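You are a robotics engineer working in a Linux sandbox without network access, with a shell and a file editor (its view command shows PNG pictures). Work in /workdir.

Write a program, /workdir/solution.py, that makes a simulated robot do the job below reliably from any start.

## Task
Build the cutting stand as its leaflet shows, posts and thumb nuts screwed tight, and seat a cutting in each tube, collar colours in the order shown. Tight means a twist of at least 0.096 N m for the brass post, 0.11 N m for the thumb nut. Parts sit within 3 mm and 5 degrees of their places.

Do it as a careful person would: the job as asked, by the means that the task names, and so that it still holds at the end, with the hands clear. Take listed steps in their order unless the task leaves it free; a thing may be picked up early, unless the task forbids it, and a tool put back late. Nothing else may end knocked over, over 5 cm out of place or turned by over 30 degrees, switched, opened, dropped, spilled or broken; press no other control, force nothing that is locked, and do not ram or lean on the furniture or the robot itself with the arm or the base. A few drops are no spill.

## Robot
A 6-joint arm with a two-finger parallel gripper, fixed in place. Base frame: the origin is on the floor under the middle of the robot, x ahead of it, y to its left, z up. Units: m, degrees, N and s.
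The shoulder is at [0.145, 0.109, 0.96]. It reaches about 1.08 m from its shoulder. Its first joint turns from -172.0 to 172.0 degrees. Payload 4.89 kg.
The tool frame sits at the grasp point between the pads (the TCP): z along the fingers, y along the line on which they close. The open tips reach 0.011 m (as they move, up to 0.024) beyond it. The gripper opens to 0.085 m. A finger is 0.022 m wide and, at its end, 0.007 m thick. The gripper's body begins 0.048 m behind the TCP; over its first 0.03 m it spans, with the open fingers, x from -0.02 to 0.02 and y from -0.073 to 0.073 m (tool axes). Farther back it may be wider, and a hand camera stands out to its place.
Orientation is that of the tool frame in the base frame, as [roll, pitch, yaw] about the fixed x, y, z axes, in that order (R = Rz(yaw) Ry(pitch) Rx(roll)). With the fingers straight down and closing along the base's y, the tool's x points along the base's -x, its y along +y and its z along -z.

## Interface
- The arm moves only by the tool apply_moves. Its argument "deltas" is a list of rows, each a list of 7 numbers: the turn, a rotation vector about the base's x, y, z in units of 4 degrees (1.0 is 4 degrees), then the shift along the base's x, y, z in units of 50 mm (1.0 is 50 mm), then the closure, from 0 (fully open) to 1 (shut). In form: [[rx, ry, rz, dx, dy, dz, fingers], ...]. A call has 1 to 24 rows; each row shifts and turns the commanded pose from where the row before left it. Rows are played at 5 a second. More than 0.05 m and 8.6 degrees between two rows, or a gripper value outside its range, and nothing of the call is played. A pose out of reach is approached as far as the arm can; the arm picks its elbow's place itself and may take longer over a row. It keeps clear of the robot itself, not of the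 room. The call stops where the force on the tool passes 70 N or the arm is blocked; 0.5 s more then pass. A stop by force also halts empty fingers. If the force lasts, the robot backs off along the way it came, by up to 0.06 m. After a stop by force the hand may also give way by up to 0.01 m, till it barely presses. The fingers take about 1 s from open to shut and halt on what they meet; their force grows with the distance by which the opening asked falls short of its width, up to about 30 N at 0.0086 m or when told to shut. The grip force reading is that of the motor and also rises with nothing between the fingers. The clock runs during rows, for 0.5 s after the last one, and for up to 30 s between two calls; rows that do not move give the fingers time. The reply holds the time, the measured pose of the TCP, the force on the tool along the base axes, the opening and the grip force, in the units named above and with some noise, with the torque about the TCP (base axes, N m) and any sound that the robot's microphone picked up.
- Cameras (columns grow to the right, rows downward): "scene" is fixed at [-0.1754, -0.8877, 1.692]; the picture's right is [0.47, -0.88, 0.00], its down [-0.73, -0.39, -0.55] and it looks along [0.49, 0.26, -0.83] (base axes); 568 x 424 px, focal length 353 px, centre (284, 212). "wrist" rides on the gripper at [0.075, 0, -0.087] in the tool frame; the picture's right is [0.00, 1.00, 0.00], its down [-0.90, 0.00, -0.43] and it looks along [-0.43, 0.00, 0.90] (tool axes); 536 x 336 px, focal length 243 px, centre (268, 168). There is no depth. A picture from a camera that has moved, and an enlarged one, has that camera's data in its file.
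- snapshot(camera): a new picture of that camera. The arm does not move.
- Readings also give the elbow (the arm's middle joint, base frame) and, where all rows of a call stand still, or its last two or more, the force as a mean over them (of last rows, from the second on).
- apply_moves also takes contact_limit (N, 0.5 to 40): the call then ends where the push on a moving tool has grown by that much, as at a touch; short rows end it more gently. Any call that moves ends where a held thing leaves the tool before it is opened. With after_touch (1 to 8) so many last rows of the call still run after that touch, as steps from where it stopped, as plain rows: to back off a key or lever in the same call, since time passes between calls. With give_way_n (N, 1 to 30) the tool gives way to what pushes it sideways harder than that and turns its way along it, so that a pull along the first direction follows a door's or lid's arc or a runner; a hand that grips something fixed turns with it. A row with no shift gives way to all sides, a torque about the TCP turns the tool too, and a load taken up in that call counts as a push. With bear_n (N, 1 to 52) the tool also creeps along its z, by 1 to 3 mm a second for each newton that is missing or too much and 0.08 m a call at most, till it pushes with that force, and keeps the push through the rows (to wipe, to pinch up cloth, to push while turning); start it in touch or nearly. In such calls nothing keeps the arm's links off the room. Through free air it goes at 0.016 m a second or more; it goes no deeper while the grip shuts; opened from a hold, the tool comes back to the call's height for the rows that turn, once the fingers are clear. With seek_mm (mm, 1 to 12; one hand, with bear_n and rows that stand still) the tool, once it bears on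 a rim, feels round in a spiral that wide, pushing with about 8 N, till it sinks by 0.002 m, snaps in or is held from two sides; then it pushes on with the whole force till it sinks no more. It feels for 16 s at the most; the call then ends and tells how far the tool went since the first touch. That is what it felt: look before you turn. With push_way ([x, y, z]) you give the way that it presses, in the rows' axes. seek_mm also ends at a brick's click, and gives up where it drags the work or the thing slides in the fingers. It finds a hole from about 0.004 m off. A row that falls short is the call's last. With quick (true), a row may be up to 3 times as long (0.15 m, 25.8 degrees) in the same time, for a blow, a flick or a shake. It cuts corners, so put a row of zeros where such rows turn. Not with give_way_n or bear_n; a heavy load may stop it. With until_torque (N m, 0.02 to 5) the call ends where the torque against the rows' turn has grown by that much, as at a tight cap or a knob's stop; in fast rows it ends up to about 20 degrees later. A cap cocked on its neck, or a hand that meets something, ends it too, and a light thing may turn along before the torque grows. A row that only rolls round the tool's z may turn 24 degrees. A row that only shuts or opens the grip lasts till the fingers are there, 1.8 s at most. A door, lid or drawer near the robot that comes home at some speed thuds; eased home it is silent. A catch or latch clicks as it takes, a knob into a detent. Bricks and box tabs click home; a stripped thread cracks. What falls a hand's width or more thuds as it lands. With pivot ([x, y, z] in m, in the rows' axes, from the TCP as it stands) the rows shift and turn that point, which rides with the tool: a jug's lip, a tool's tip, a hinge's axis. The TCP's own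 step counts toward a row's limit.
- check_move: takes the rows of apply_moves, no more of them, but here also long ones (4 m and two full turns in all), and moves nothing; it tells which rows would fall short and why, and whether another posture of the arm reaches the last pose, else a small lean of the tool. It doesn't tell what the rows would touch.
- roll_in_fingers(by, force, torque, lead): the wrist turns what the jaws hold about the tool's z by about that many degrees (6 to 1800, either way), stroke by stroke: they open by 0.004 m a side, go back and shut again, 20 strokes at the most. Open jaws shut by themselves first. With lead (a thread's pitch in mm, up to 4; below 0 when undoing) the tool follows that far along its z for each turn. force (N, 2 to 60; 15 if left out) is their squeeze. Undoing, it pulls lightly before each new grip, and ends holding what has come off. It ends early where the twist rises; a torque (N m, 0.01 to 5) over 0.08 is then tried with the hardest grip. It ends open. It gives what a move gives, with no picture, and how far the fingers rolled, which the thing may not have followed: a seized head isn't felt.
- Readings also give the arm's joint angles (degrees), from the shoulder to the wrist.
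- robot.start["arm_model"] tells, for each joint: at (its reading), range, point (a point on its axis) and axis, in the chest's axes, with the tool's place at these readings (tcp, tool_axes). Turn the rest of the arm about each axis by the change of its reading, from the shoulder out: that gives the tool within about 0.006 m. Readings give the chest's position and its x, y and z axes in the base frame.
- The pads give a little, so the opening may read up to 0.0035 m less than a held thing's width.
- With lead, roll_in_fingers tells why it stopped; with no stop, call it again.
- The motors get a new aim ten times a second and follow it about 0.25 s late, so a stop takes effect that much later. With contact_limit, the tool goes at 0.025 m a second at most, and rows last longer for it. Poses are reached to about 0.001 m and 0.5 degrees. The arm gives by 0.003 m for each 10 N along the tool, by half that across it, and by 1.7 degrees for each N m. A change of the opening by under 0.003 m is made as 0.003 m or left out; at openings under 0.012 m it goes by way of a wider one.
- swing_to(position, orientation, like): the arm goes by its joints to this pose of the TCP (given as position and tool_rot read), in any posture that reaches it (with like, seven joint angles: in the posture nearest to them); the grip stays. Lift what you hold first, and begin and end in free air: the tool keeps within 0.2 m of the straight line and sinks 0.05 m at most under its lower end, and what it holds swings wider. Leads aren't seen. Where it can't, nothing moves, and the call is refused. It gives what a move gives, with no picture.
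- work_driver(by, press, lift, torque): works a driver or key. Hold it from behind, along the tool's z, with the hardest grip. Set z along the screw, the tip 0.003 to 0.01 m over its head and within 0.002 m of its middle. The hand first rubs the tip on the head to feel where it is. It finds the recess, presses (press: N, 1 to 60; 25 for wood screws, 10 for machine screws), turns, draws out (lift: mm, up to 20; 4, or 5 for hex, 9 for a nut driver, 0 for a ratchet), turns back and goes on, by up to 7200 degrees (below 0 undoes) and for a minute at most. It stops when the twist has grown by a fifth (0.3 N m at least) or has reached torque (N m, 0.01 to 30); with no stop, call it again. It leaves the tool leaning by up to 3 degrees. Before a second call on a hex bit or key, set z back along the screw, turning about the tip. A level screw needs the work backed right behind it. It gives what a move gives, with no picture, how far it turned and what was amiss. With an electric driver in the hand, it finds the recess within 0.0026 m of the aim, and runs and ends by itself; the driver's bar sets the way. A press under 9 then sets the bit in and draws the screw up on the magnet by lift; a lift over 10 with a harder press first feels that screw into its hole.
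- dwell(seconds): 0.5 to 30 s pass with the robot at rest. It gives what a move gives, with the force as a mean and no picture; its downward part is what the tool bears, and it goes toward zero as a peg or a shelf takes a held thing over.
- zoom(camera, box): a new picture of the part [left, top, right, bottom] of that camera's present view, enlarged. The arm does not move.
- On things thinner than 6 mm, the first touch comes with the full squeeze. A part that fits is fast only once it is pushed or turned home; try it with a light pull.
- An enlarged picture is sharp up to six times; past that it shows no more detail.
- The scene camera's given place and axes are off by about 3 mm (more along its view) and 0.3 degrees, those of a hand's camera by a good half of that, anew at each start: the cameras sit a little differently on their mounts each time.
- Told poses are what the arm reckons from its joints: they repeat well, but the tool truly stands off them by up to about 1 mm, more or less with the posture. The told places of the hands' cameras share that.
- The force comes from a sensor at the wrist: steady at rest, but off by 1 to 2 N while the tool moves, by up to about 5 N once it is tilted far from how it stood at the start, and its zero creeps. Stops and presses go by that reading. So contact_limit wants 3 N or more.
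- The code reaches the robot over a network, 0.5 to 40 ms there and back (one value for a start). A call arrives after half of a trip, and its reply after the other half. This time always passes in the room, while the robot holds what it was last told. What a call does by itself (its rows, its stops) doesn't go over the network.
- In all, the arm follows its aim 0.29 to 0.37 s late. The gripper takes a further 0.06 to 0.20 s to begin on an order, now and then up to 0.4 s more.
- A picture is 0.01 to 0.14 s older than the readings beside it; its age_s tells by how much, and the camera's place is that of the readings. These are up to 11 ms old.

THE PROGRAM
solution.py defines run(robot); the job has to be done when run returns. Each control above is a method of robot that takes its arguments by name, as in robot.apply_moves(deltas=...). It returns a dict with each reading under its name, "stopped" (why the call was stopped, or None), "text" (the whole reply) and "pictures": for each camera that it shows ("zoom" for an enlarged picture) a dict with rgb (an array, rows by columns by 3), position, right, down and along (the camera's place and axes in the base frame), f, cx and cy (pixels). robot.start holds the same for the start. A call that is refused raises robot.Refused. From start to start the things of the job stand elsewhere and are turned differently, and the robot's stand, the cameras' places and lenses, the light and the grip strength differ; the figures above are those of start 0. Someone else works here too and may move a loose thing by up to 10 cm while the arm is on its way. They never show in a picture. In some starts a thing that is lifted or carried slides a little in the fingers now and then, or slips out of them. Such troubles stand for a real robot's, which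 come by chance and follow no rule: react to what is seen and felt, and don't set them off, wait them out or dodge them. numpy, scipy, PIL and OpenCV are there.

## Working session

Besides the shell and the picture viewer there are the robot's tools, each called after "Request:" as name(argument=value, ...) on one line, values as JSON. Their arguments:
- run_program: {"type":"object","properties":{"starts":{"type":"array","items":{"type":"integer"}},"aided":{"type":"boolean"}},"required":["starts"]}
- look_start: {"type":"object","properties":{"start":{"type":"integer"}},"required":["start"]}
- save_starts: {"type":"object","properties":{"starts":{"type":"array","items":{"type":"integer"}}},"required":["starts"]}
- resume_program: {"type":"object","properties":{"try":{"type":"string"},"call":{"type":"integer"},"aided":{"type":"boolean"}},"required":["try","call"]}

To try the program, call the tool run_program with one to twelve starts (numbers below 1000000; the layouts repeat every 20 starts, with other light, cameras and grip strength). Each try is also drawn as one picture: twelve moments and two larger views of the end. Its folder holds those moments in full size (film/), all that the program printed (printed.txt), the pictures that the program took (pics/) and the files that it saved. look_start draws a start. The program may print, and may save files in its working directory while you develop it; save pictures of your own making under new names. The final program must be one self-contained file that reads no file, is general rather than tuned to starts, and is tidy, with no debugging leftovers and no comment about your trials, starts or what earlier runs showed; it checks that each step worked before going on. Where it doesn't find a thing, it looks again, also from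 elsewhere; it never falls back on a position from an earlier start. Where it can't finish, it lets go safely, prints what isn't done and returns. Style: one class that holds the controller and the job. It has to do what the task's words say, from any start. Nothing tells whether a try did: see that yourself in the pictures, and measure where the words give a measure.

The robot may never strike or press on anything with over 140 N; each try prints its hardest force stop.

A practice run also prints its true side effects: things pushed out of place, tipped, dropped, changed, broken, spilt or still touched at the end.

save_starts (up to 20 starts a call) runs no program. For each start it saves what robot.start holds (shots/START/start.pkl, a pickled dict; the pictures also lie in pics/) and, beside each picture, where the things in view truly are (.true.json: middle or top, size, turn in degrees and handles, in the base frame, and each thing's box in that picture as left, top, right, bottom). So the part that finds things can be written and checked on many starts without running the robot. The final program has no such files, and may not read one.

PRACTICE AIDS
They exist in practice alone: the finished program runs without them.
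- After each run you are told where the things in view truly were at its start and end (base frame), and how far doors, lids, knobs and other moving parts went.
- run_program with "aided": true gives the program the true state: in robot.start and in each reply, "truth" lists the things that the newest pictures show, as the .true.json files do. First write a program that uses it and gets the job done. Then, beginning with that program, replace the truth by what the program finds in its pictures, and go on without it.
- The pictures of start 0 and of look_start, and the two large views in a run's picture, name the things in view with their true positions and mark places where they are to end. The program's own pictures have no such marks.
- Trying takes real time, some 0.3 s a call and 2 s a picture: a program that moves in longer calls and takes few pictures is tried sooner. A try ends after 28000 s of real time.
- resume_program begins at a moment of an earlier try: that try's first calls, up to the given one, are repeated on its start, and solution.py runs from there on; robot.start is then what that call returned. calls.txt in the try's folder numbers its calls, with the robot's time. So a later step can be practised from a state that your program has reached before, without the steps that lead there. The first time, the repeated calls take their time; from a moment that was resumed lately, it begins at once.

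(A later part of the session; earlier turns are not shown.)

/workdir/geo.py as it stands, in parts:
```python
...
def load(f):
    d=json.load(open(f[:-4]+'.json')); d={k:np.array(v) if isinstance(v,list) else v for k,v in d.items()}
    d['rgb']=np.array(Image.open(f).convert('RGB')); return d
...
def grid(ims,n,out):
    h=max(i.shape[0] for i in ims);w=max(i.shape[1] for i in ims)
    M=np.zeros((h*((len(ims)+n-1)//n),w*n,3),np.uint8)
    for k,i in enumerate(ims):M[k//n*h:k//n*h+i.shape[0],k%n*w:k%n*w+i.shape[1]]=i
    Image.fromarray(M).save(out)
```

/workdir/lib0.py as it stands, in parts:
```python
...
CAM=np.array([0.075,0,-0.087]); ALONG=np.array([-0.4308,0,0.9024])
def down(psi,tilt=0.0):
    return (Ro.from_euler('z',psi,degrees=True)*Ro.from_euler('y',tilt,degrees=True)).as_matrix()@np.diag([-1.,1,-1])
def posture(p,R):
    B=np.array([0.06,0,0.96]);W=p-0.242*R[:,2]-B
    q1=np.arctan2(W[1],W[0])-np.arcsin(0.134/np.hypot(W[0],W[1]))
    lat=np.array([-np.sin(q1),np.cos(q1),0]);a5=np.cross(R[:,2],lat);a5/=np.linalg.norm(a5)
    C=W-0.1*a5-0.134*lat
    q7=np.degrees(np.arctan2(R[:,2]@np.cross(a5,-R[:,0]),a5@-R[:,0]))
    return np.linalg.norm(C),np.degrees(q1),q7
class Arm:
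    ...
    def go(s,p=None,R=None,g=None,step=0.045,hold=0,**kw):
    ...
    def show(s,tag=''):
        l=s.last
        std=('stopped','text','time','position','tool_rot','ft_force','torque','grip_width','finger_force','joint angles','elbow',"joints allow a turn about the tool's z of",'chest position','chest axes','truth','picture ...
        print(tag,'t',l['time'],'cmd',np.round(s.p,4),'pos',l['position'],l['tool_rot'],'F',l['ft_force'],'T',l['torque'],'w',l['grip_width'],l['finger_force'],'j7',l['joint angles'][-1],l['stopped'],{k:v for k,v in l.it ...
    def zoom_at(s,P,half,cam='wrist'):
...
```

View /workdir/view/a.png

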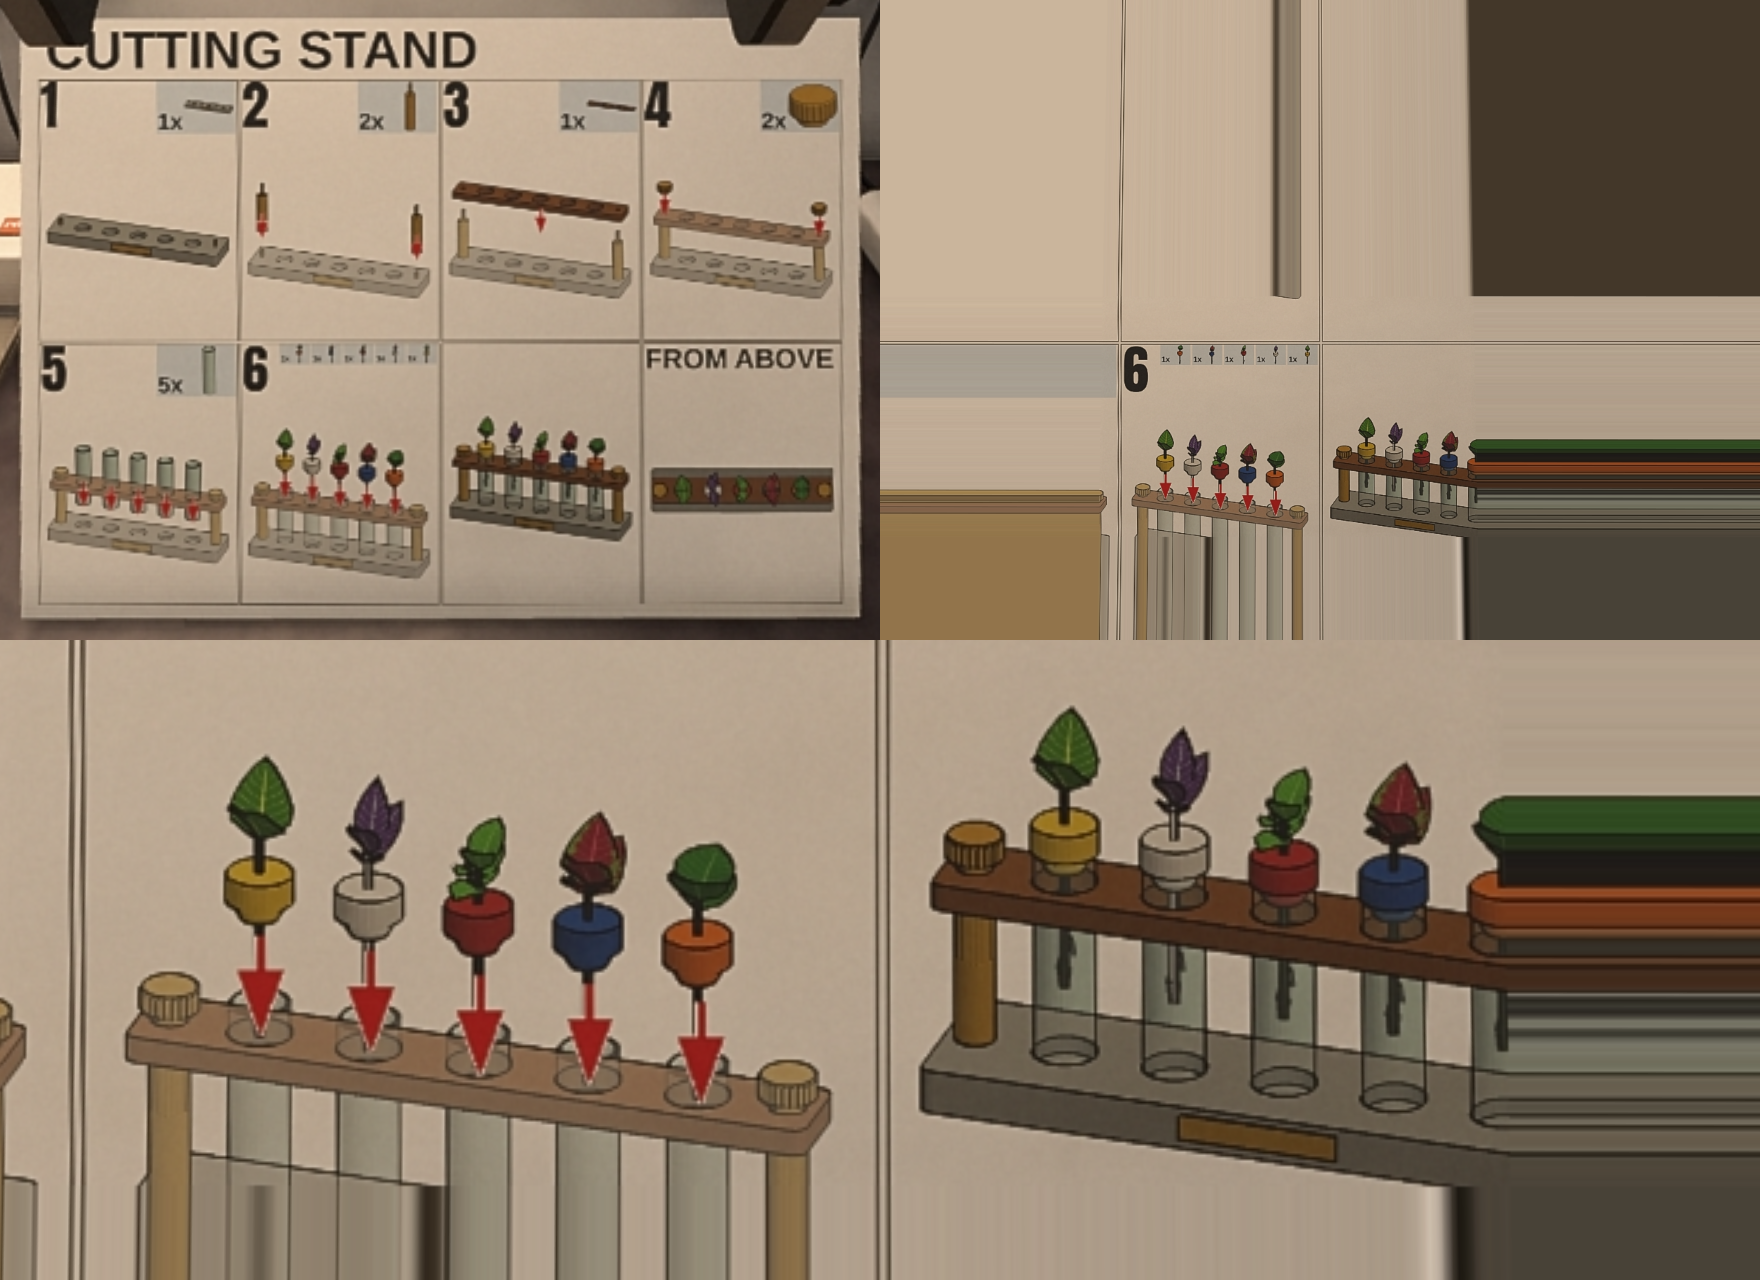

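```bash
cd /workdir
cat > e6.py <<'E'
import sys,json
def run(robot):
    sys.stdout=open('log.txt','w',buffering=1)
    a=Arm(robot); Z=np.array([0,0,1.])
    th=robot.start['truth']
    g=lambda n:[np.array(t['centre']) for t in th if n in t['name']]
    base=g('stand base')[0]; posts=g('post'); nuts=g('nut'); rail=g('rail')[0]; tubes=g('glass'); cuts=g('cutting')
    sc=robot.start['pictures']['scene'];F=sc['position']+sc['along']*(0.75-sc['position'][2])/sc['along'][2]
    az=lambda P:np.degrees(np.arctan2(P[1],P[0]-0.06))
    out=[]
    def keep(tag,pic): out.append((tag,pic,a.truth,dict(w=a.last['grip_width'],p=a.last['position'],r=a.last['tool_rot'])))
    def view(tag,P,dist,h,slant,half,zmin=0.96):
        for extra in range(0,60,4):
            sl=slant+extra; lean=max(0,sl-17) if extra or sl>25 else 0
            R=down(h,-lean);los=np.array([np.sin(np.radians(sl))*np.cos(np.radians(h)),np.sin(np.radians(sl))*np.sin(np.radians(h)),-np.cos(np.radians(sl))])
            p=P-dist*los-R@CAM
            if posture(p,R)[0]<0.805 and abs(posture(p,R)[2])<168 and p[2]>zmin:break
        else:
            print('no view',tag);return
        a.go(p,R);a.show(tag)
        keep(tag,a.zoom_at(P,half))
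    a.go([a.p[0],a.p[1],max(a.p[2],1.08)])
    print('F',F)
    for d in (0,-25,25):
        h=az(F)+d;P=np.array([0.06+0.78*np.cos(np.radians(h)),0.78*np.sin(np.radians(h)),0.76])
        view('over',P,0.52,h,26,1,1.08)
    Pb=base+Z*0.005
    yaw=[t['yaw'] for t in th if 'base' in t['name']][0]
    for dh,sl in ((0,30),(-90,8),(90,8),(150,5),(-150,5)):
        view('base',Pb,0.33,az(base)+dh,sl,0.17,0.98)
    for s in (-1,1):
        h=(yaw+s*90-az(base)+180)%360-180+az(base)
        view('plate',Pb,0.33,h,24,0.05,0.98)
    c=np.mean(posts+nuts+[rail],0)*[1,1,0]+Z*0.8
    for dh in (-40,40): view('rtray',c,0.37,az(c)+dh,28,0.15)
    c=np.mean(tubes+cuts,0)*[1,1,0]+Z*0.83
    for dh in (-40,40): view('ctray',c,0.37,az(c)+dh,28,0.15)
    pickle.dump(out,open('views.pkl','wb'))
E
cat lib0.py e6.py > solution.py
```

```text
(no output)
```

Request:
run_program(starts=[21,23,25,27,30,35,39,46], aided=true)

```text
start 21: the program ran to its end; ended at 57 s after 32 calls; force stops 0; side effects: none; picture: runs/010_start21/film.png
truly, at the start (base frame, m): stand base middle [0.32, -0.685, 0.767], turned -64.0 degrees; tube rail middle [0.088, -0.873, 0.788], turned -45.0 degrees; glass tube middle [0.425, -0.343, 0.826], turned -134.0 degrees; pothos cutting middle [0.636, -0.391, 0.844], turned -44.0 degrees; glass tube middle [0.47, -0.386, 0.826], turned -134.0 degrees; inch plant cutting middle [0.502, -0.262, 0.843], turned -44.0 degrees; glass tube middle [0.514, -0.429, 0.826], turned -134.0 degrees; mint cutting middle [0.681, -0.434, 0.839], turned -44.0 degrees; glass tube middle [0.559, -0.471, 0.826], turned -134.0 degrees; coleus cutting middle [0.546, -0.305, 0.842], turned -44.0 degrees; glass tube middle [0.604, -0.514, 0.826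], turned -134.0 degrees; pilea cutting middle [0.593, -0.347, 0.84], turned -44.0 degrees; brass post middle [0.156, -0.75, 0.819], turned -135.0 degrees; brass post middle [0.219, -0.813, 0.819], turned -135.0 degrees; thumb nut middle [0.083, -0.758, 0.782], turned -135.0 degrees; thumb nut middle [0.147, -0.822, 0.782], turned -135.0 degrees
truly, at the end (base frame, m): stand base middle [0.32, -0.685, 0.767], turned -64.0 degrees; tube rail middle [0.088, -0.873, 0.788], turned -45.0 degrees; glass tube middle [0.425, -0.343, 0.826], turned -134.0 degrees; pothos cutting middle [0.636, -0.391, 0.844], turned -44.0 degrees; glass tube middle [0.47, -0.386, 0.826], turned -134.0 degrees; inch plant cutting middle [0.502, -0.262, 0.843], turned -44.0 degrees; glass tube middle [0.514, -0.429, 0.826], turned -134.0 degrees; mint cutting middle [0.681, -0.434, 0.839], turned -44.0 degrees; glass tube middle [0.559, -0.471, 0.826], turned -134.0 degrees; coleus cutting middle [0.546, -0.305, 0.842], turned -44.0 degrees; glass tube middle [0.604, -0.514, 0.826], turned -134.0 degrees; pilea cutting middle [0.593, -0.347, 0.84], turned -44.0 degrees; brass post middle [0.156, -0.75, 0.819], turned -135.0 degrees; thumb nut middle [0.083, -0.758, 0.782], turned -135.0 degrees; thumb nut middle [0.147, -0.822, 0.782], turned -135.0 degrees; cutting tray middle [0.556, -0.385, 0.799], turned -134.0 degrees

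start 23: the program ran to its end; ended at 59 s after 33 calls; force stops 0; side effects: none; picture: runs/010_start23/film.png
truly, at the start (base frame, m): stand base middle [0.332, -0.605, 0.767], turned 102.0 degrees; tube rail middle [0.018, -0.873, 0.788], turned -45.0 degrees; glass tube middle [0.356, -0.335, 0.826], turned -132.0 degrees; pothos cutting middle [0.569, -0.377, 0.844], turned -42.0 degrees; glass tube middle [0.403, -0.376, 0.826], turned -132.0 degrees; inch plant cutting middle [0.431, -0.252, 0.843], turned -42.0 degrees; glass tube middle [0.449, -0.418, 0.826], turned -132.0 degrees; mint cutting middle [0.615, -0.418, 0.839], turned -42.0 degrees; glass tube middle [0.495, -0.459, 0.826], turned -132.0 degrees; coleus cutting middle [0.477, -0.294, 0.842], turned -42.0 degrees; glass tube middle [0.541, -0.501, 0.826], turned -132.0 degrees; pilea cutting middle [0.524, -0.334, 0.84], turned -42.0 degrees; brass post middle [0.085, -0.75, 0.819], turned -135.0 degrees; brass post middle [0.148, -0.813, 0.819], turned -135.0 degrees; thumb nut middle [0.013, -0.758, 0.782], turned -135.0 degrees; thumb nut middle [0.076, -0.822, 0.782], turned -135.0 degrees
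truly, at the end (base frame, m): stand base middle [0.332, -0.605, 0.767], turned 102.0 degrees; tube rail middle [0.018, -0.873, 0.788], turned -45.0 degrees; glass tube middle [0.356, -0.335, 0.826], turned -132.0 degrees; pothos cutting middle [0.569, -0.377, 0.844], turned -42.0 degrees; glass tube middle [0.403, -0.376, 0.826], turned -132.0 degrees; inch plant cutting middle [0.431, -0.252, 0.843], turned -42.0 degrees; glass tube middle [0.449, -0.418, 0.826], turned -132.0 degrees; mint cutting middle [0.615, -0.418, 0.839], turned -42.0 degrees; glass tube middle [0.495, -0.459, 0.826], turned -132.0 degrees; coleus cutting middle [0.477, -0.294, 0.842], turned -42.0 degrees; glass tube middle [0.541, -0.501, 0.826], turned -132.0 degrees; pilea cutting middle [0.524, -0.334, 0.84], turned -42.0 degrees; brass post middle [0.085, -0.75, 0.819], turned -135.0 degrees; brass post middle [0.148, -0.813, 0.819], turned -135.0 degrees; thumb nut middle [0.013, -0.758, 0.782], turned -135.0 degrees; thumb nut middle [0.076, -0.822, 0.782], turned -135.0 degrees

start 25: the program ran to its end; ended at 49 s after 29 calls; force stops 0; side effects: none; picture: runs/010_start25/film.png
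truly, at the start (base frame, m): stand base middle [0.258, -0.676, 0.767], turned -1.0 degrees; tube rail middle [-0.018, -0.909, 0.788], turned -45.0 degrees; glass tube middle [0.309, -0.373, 0.826], turned -132.0 degrees; pothos cutting middle [0.522, -0.415, 0.844], turned -42.0 degrees; glass tube middle [0.355, -0.415, 0.826], turned -132.0 degrees; inch plant cutting middle [0.384, -0.29, 0.843], turned -42.0 degrees; glass tube middle [0.401, -0.456, 0.826], turned -132.0 degrees; mint cutting middle [0.568, -0.457, 0.839], turned -42.0 degrees; glass tube middle [0.447, -0.498, 0.826], turned -132.0 degrees; coleus cutting middle [0.43, -0.332, 0.842], turned -42.0 degrees; glass tube middle [0.494, -0.539, 0.826], turned -132.0 degrees; pilea cutting middle [0.477, -0.372, 0.84], turned -42.0 degrees; brass post middle [0.049, -0.785, 0.819], turned -135.0 degrees; brass post middle [0.113, -0.849, 0.819], turned -135.0 degrees; thumb nut middle [-0.023, -0.793, 0.782], turned -135.0 degrees; thumb nut middle [0.041, -0.857, 0.782], turned -135.0 degrees
truly, at the end (base frame, m): stand base middle [0.258, -0.676, 0.767], turned -1.0 degrees; tube rail middle [-0.018, -0.909, 0.788], turned -45.0 degrees; glass tube middle [0.309, -0.373, 0.826], turned -132.0 degrees; pothos cutting middle [0.522, -0.415, 0.844], turned -42.0 degrees; glass tube middle [0.355, -0.415, 0.826], turned -132.0 degrees; inch plant cutting middle [0.384, -0.29, 0.843], turned -42.0 degrees; glass tube middle [0.401, -0.456, 0.826], turned -132.0 degrees; mint cutting middle [0.568, -0.457, 0.839], turned -42.0 degrees; glass tube middle [0.447, -0.498, 0.826], turned -132.0 degrees; coleus cutting middle [0.43, -0.332, 0.842], turned -42.0 degrees; glass tube middle [0.494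, -0.539, 0.826], turned -132.0 degrees; pilea cutting middle [0.477, -0.372, 0.84], turned -42.0 degrees; brass post middle [0.049, -0.785, 0.819], turned -135.0 degrees; thumb nut middle [-0.023, -0.793, 0.782], turned -135.0 degrees; thumb nut middle [0.041, -0.857, 0.782], turned -135.0 degrees; cutting tray middle [0.442, -0.412, 0.799], turned -132.0 degrees

start 27: the program ran to its end; ended at 53 s after 33 calls; force stops 0; side effects: none; picture: runs/010_start27/film.png
truly, at the start (base frame, m): stand base middle [0.451, -0.645, 0.767], turned -139.0 degrees; tube rail middle [0.159, -0.873, 0.788], turned -45.0 degrees; glass tube middle [0.491, -0.359, 0.826], turned -128.0 degrees; pothos cutting middle [0.705, -0.387, 0.844], turned -38.0 degrees; glass tube middle [0.54, -0.397, 0.826], turned -128.0 degrees; inch plant cutting middle [0.56, -0.272, 0.843], turned -38.0 degrees; glass tube middle [0.588, -0.436, 0.826], turned -128.0 degrees; mint cutting middle [0.754, -0.425, 0.839], turned -38.0 degrees; glass tube middle [0.637, -0.474, 0.826], turned -128.0 degrees; coleus cutting middle [0.608, -0.31, 0.842], turned -38.0 degrees; glass tube middle [0.686, -0.512, 0.826], turned -128.0 degrees; pilea cutting middle [0.658, -0.347, 0.84], turned -38.0 degrees; brass post middle [0.226, -0.75, 0.819], turned -135.0 degrees; brass post middle [0.29, -0.813, 0.819], turned -135.0 degrees; thumb nut middle [0.154, -0.758, 0.782], turned -135.0 degrees; thumb nut middle [0.218, -0.822, 0.782], turned -135.0 degrees
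truly, at the end (base frame, m): stand base middle [0.451, -0.645, 0.767], turned -139.0 degrees; tube rail middle [0.159, -0.873, 0.788], turned -45.0 degrees; glass tube middle [0.491, -0.359, 0.826], turned -128.0 degrees; pothos cutting middle [0.705, -0.387, 0.844], turned -38.0 degrees; glass tube middle [0.54, -0.397, 0.826], turned -128.0 degrees; inch plant cutting middle [0.56, -0.272, 0.843], turned -38.0 degrees; glass tube middle [0.588, -0.436, 0.826], turned -128.0 degrees; mint cutting middle [0.754, -0.425, 0.839], turned -38.0 degrees; glass tube middle [0.637, -0.474, 0.826], turned -128.0 degrees; coleus cutting middle [0.608, -0.31, 0.842], turned -38.0 degrees; glass tube middle [0.686, -0.512, 0.826], turned -128.0 degrees; pilea cutting middle [0.658, -0.347, 0.84], turned -38.0 degrees; brass post middle [0.226, -0.75, 0.819], turned -135.0 degrees; brass post middle [0.29, -0.813, 0.819], turned -135.0 degrees; thumb nut middle [0.154, -0.758, 0.782], turned -135.0 degrees; thumb nut middle [0.218, -0.822, 0.782], turned -135.0 degrees

start 30: the program ran to its end; ended at 51 s after 32 calls; force stops 0; side effects: none; picture: runs/010_start30/film.png
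truly, at the start (base frame, m): stand base middle [0.338, -0.614, 0.767], turned -118.0 degrees; tube rail middle [0.043, -0.83, 0.788], turned -45.0 degrees; glass tube middle [0.389, -0.296, 0.826], turned -135.0 degrees; pothos cutting middle [0.599, -0.351, 0.844], turned -45.0 degrees; glass tube middle [0.433, -0.34, 0.826], turned -135.0 degrees; inch plant cutting middle [0.469, -0.218, 0.843], turned -45.0 degrees; glass tube middle [0.476, -0.384, 0.826], turned -135.0 degrees; mint cutting middle [0.642, -0.395, 0.839], turned -45.0 degrees; glass tube middle [0.52, -0.428, 0.826], turned -135.0 degrees; coleus cutting middle [0.512, -0.262, 0.842], turned -45.0 degrees; glass tube middle [0.563, -0.472, 0.826], turned -135.0 degrees; pilea cutting middle [0.557, -0.305, 0.84], turned -45.0 degrees; brass post middle [0.11, -0.706, 0.819], turned -135.0 degrees; brass post middle [0.174, -0.77, 0.819], turned -135.0 degrees; thumb nut middle [0.038, -0.715, 0.782], turned -135.0 degrees; thumb nut middle [0.102, -0.778, 0.782], turned -135.0 degrees
truly, at the end (base frame, m): stand base middle [0.338, -0.614, 0.767], turned -118.0 degrees; tube rail middle [0.043, -0.83, 0.788], turned -45.0 degrees; glass tube middle [0.389, -0.296, 0.826], turned -135.0 degrees; pothos cutting middle [0.599, -0.351, 0.844], turned -45.0 degrees; glass tube middle [0.433, -0.34, 0.826], turned -135.0 degrees; inch plant cutting middle [0.469, -0.218, 0.843], turned -45.0 degrees; glass tube middle [0.476, -0.384, 0.826], turned -135.0 degrees; mint cutting middle [0.642, -0.395, 0.839], turned -45.0 degrees; glass tube middle [0.52, -0.428, 0.826], turned -135.0 degrees; coleus cutting middle [0.512, -0.262, 0.842], turned -45.0 degrees; glass tube middle [0.563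, -0.472, 0.826], turned -135.0 degrees; pilea cutting middle [0.557, -0.305, 0.84], turned -45.0 degrees; brass post middle [0.11, -0.706, 0.819], turned -135.0 degrees; brass post middle [0.174, -0.77, 0.819], turned -135.0 degrees; thumb nut middle [0.038, -0.715, 0.782], turned -135.0 degrees; cutting tray middle [0.519, -0.342, 0.799], turned -135.0 degrees

start 35: the program ran to its end; ended at 59 s after 32 calls; force stops 0; side effects: none; picture: runs/010_start35/film.png
truly, at the start (base frame, m): stand base middle [0.322, -0.704, 0.767], turned -95.0 degrees; tube rail middle [0.018, -0.944, 0.788], turned -45.0 degrees; glass tube middle [0.351, -0.398, 0.826], turned -134.0 degrees; pothos cutting middle [0.562, -0.446, 0.844], turned -44.0 degrees; glass tube middle [0.396, -0.44, 0.826], turned -134.0 degrees; inch plant cutting middle [0.428, -0.317, 0.843], turned -44.0 degrees; glass tube middle [0.441, -0.483, 0.826], turned -134.0 degrees; mint cutting middle [0.607, -0.489, 0.839], turned -44.0 degrees; glass tube middle [0.486, -0.526, 0.826], turned -134.0 degrees; coleus cutting middle [0.473, -0.36, 0.842], turned -44.0 degrees; glass tube middle [0.531, -0.569, 0.826], turned -134.0 degrees; pilea cutting middle [0.519, -0.401, 0.84], turned -44.0 degrees; brass post middle [0.085, -0.82, 0.819], turned -135.0 degrees; brass post middle [0.148, -0.884, 0.819], turned -135.0 degrees; thumb nut middle [0.013, -0.829, 0.782], turned -135.0 degrees; thumb nut middle [0.076, -0.892, 0.782], turned -135.0 degrees
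truly, at the end (base frame, m): stand base middle [0.322, -0.704, 0.767], turned -95.0 degrees; tube rail middle [0.018, -0.944, 0.788], turned -45.0 degrees; glass tube middle [0.351, -0.398, 0.826], turned -134.0 degrees; pothos cutting middle [0.562, -0.446, 0.844], turned -44.0 degrees; glass tube middle [0.396, -0.44, 0.826], turned -134.0 degrees; inch plant cutting middle [0.428, -0.317, 0.843], turned -44.0 degrees; glass tube middle [0.441, -0.483, 0.826], turned -134.0 degrees; mint cutting middle [0.607, -0.489, 0.839], turned -44.0 degrees; glass tube middle [0.486, -0.526, 0.826], turned -134.0 degrees; coleus cutting middle [0.473, -0.36, 0.842], turned -44.0 degrees; glass tube middle [0.531, -0.569, 0.826], turned -134.0 degrees; pilea cutting middle [0.519, -0.401, 0.84], turned -44.0 degrees; brass post middle [0.085, -0.82, 0.819], turned -135.0 degrees; brass post middle [0.148, -0.884, 0.819], turned -135.0 degrees; thumb nut middle [0.013, -0.829, 0.782], turned -135.0 degrees; thumb nut middle [0.076, -0.892, 0.782], turned -135.0 degrees

start 39: the program ran to its end; ended at 45 s after 26 calls; force stops 0; side effects: none; picture: runs/010_start39/film.png
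truly, at the start (base frame, m): stand base middle [0.397, -0.805, 0.767], turned -119.0 degrees; tube rail middle [0.088, -1.015, 0.788], turned -45.0 degrees; glass tube middle [0.431, -0.459, 0.826], turned -135.0 degrees; pothos cutting middle [0.641, -0.512, 0.844], turned -45.0 degrees; glass tube middle [0.475, -0.503, 0.826], turned -135.0 degrees; inch plant cutting middle [0.509, -0.38, 0.843], turned -45.0 degrees; glass tube middle [0.519, -0.546, 0.826], turned -135.0 degrees; mint cutting middle [0.685, -0.555, 0.839], turned -45.0 degrees; glass tube middle [0.562, -0.59, 0.826], turned -135.0 degrees; coleus cutting middle [0.553, -0.424, 0.842], turned -45.0 degrees; glass tube middle [0.606, -0.634, 0.826], turned -135.0 degrees; pilea cutting middle [0.598, -0.466, 0.84], turned -45.0 degrees; brass post middle [0.156, -0.891, 0.819], turned -135.0 degrees; brass post middle [0.219, -0.955, 0.819], turned -135.0 degrees; thumb nut middle [0.083, -0.899, 0.782], turned -135.0 degrees; thumb nut middle [0.147, -0.963, 0.782], turned -135.0 degrees
truly, at the end (base frame, m): stand base middle [0.397, -0.805, 0.767], turned -119.0 degrees; tube rail middle [0.088, -1.015, 0.788], turned -45.0 degrees; glass tube middle [0.431, -0.459, 0.826], turned -135.0 degrees; pothos cutting middle [0.641, -0.512, 0.844], turned -45.0 degrees; glass tube middle [0.475, -0.503, 0.826], turned -135.0 degrees; inch plant cutting middle [0.509, -0.38, 0.843], turned -45.0 degrees; glass tube middle [0.519, -0.546, 0.826], turned -135.0 degrees; mint cutting middle [0.685, -0.555, 0.839], turned -45.0 degrees; glass tube middle [0.562, -0.59, 0.826], turned -135.0 degrees; coleus cutting middle [0.553, -0.424, 0.842], turned -45.0 degrees; glass tube middle [0.606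, -0.634, 0.826], turned -135.0 degrees; pilea cutting middle [0.598, -0.466, 0.84], turned -45.0 degrees; brass post middle [0.156, -0.891, 0.819], turned -135.0 degrees; brass post middle [0.219, -0.955, 0.819], turned -135.0 degrees; thumb nut middle [0.083, -0.899, 0.782], turned -135.0 degrees; thumb nut middle [0.147, -0.963, 0.782], turned -135.0 degrees

start 46: the program ran to its end; ended at 53 s after 32 calls; force stops 0; side effects: none; picture: runs/010_start46/film.png
truly, at the start (base frame, m): stand base middle [0.307, -0.727, 0.767], turned -145.0 degrees; tube rail middle [0.018, -0.944, 0.788], turned -45.0 degrees; glass tube middle [0.366, -0.408, 0.826], turned -134.0 degrees; pothos cutting middle [0.577, -0.459, 0.844], turned -44.0 degrees; glass tube middle [0.411, -0.452, 0.826], turned -134.0 degrees; inch plant cutting middle [0.444, -0.329, 0.843], turned -44.0 degrees; glass tube middle [0.455, -0.495, 0.826], turned -134.0 degrees; mint cutting middle [0.621, -0.502, 0.839], turned -44.0 degrees; glass tube middle [0.499, -0.538, 0.826], turned -134.0 degrees; coleus cutting middle [0.488, -0.372, 0.842], turned -44.0 degrees; glass tube middle [0.544, -0.581, 0.826], turned -134.0 degrees; pilea cutting middle [0.534, -0.414, 0.84], turned -44.0 degrees; brass post middle [0.085, -0.82, 0.819], turned -135.0 degrees; brass post middle [0.148, -0.884, 0.819], turned -135.0 degrees; thumb nut middle [0.013, -0.829, 0.782], turned -135.0 degrees; thumb nut middle [0.076, -0.892, 0.782], turned -135.0 degrees
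truly, at the end (base frame, m): stand base middle [0.307, -0.727, 0.767], turned -145.0 degrees; tube rail middle [0.018, -0.944, 0.788], turned -45.0 degrees; glass tube middle [0.366, -0.408, 0.826], turned -134.0 degrees; pothos cutting middle [0.577, -0.459, 0.844], turned -44.0 degrees; glass tube middle [0.411, -0.452, 0.826], turned -134.0 degrees; inch plant cutting middle [0.444, -0.329, 0.843], turned -44.0 degrees; glass tube middle [0.455, -0.495, 0.826], turned -134.0 degrees; mint cutting middle [0.621, -0.502, 0.839], turned -44.0 degrees; glass tube middle [0.499, -0.538, 0.826], turned -134.0 degrees; coleus cutting middle [0.488, -0.372, 0.842], turned -44.0 degrees; glass tube middle [0.544, -0.581, 0.826], turned -134.0 degrees; pilea cutting middle [0.534, -0.414, 0.84], turned -44.0 degrees; brass post middle [0.085, -0.82, 0.819], turned -135.0 degrees; cutting tray middle [0.497, -0.452, 0.799], turned -134.0 degrees; label roll middle [0.725, -0.442, 0.772], turned 135.0 degrees
```

```bash
cd /workdir; grep -l "no view" runs/01*/log.txt; grep -h "no view\|UNREACH" runs/01*/log.txt
```

```text
runs/010_start25/log.txt
runs/010_start39/log.txt
no view plate
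no view base
no view base
no view plate
```

```bash
cd /workdir; cat > data.py <<'E'
import pickle,glob,json,numpy as np
def sets(pat='runs/010_*'):
    for d in sorted(glob.glob(pat)):
        s=int(d.split('start')[-1]); T=json.load(open(f'shots/{s%20}/pics/000_scene.true.json'))['things']
        yield s,pickle.load(open(d+'/views.pkl','rb')),T
def where(T,n): return [np.array(t['centre']) for t in T if n in t['name']]
E
python3 - <<'E'
import sys; sys.path.insert(0,'/workdir')
from data import *; from geo import grid
import cv2
ims=[]
for s,V,T in sets():
    if s in (23,30,35,39):
        for tag in ('over','plate','rtray','ctray'):
            ims.append(cv2.resize([v[1]['rgb'] for v in V if v[0]==tag][0],None,fx=0.8,fy=0.8,interpolation=cv2.INTER_AREA))
grid(ims,4,'view/a.png')
E
```

```text
(no output)
```

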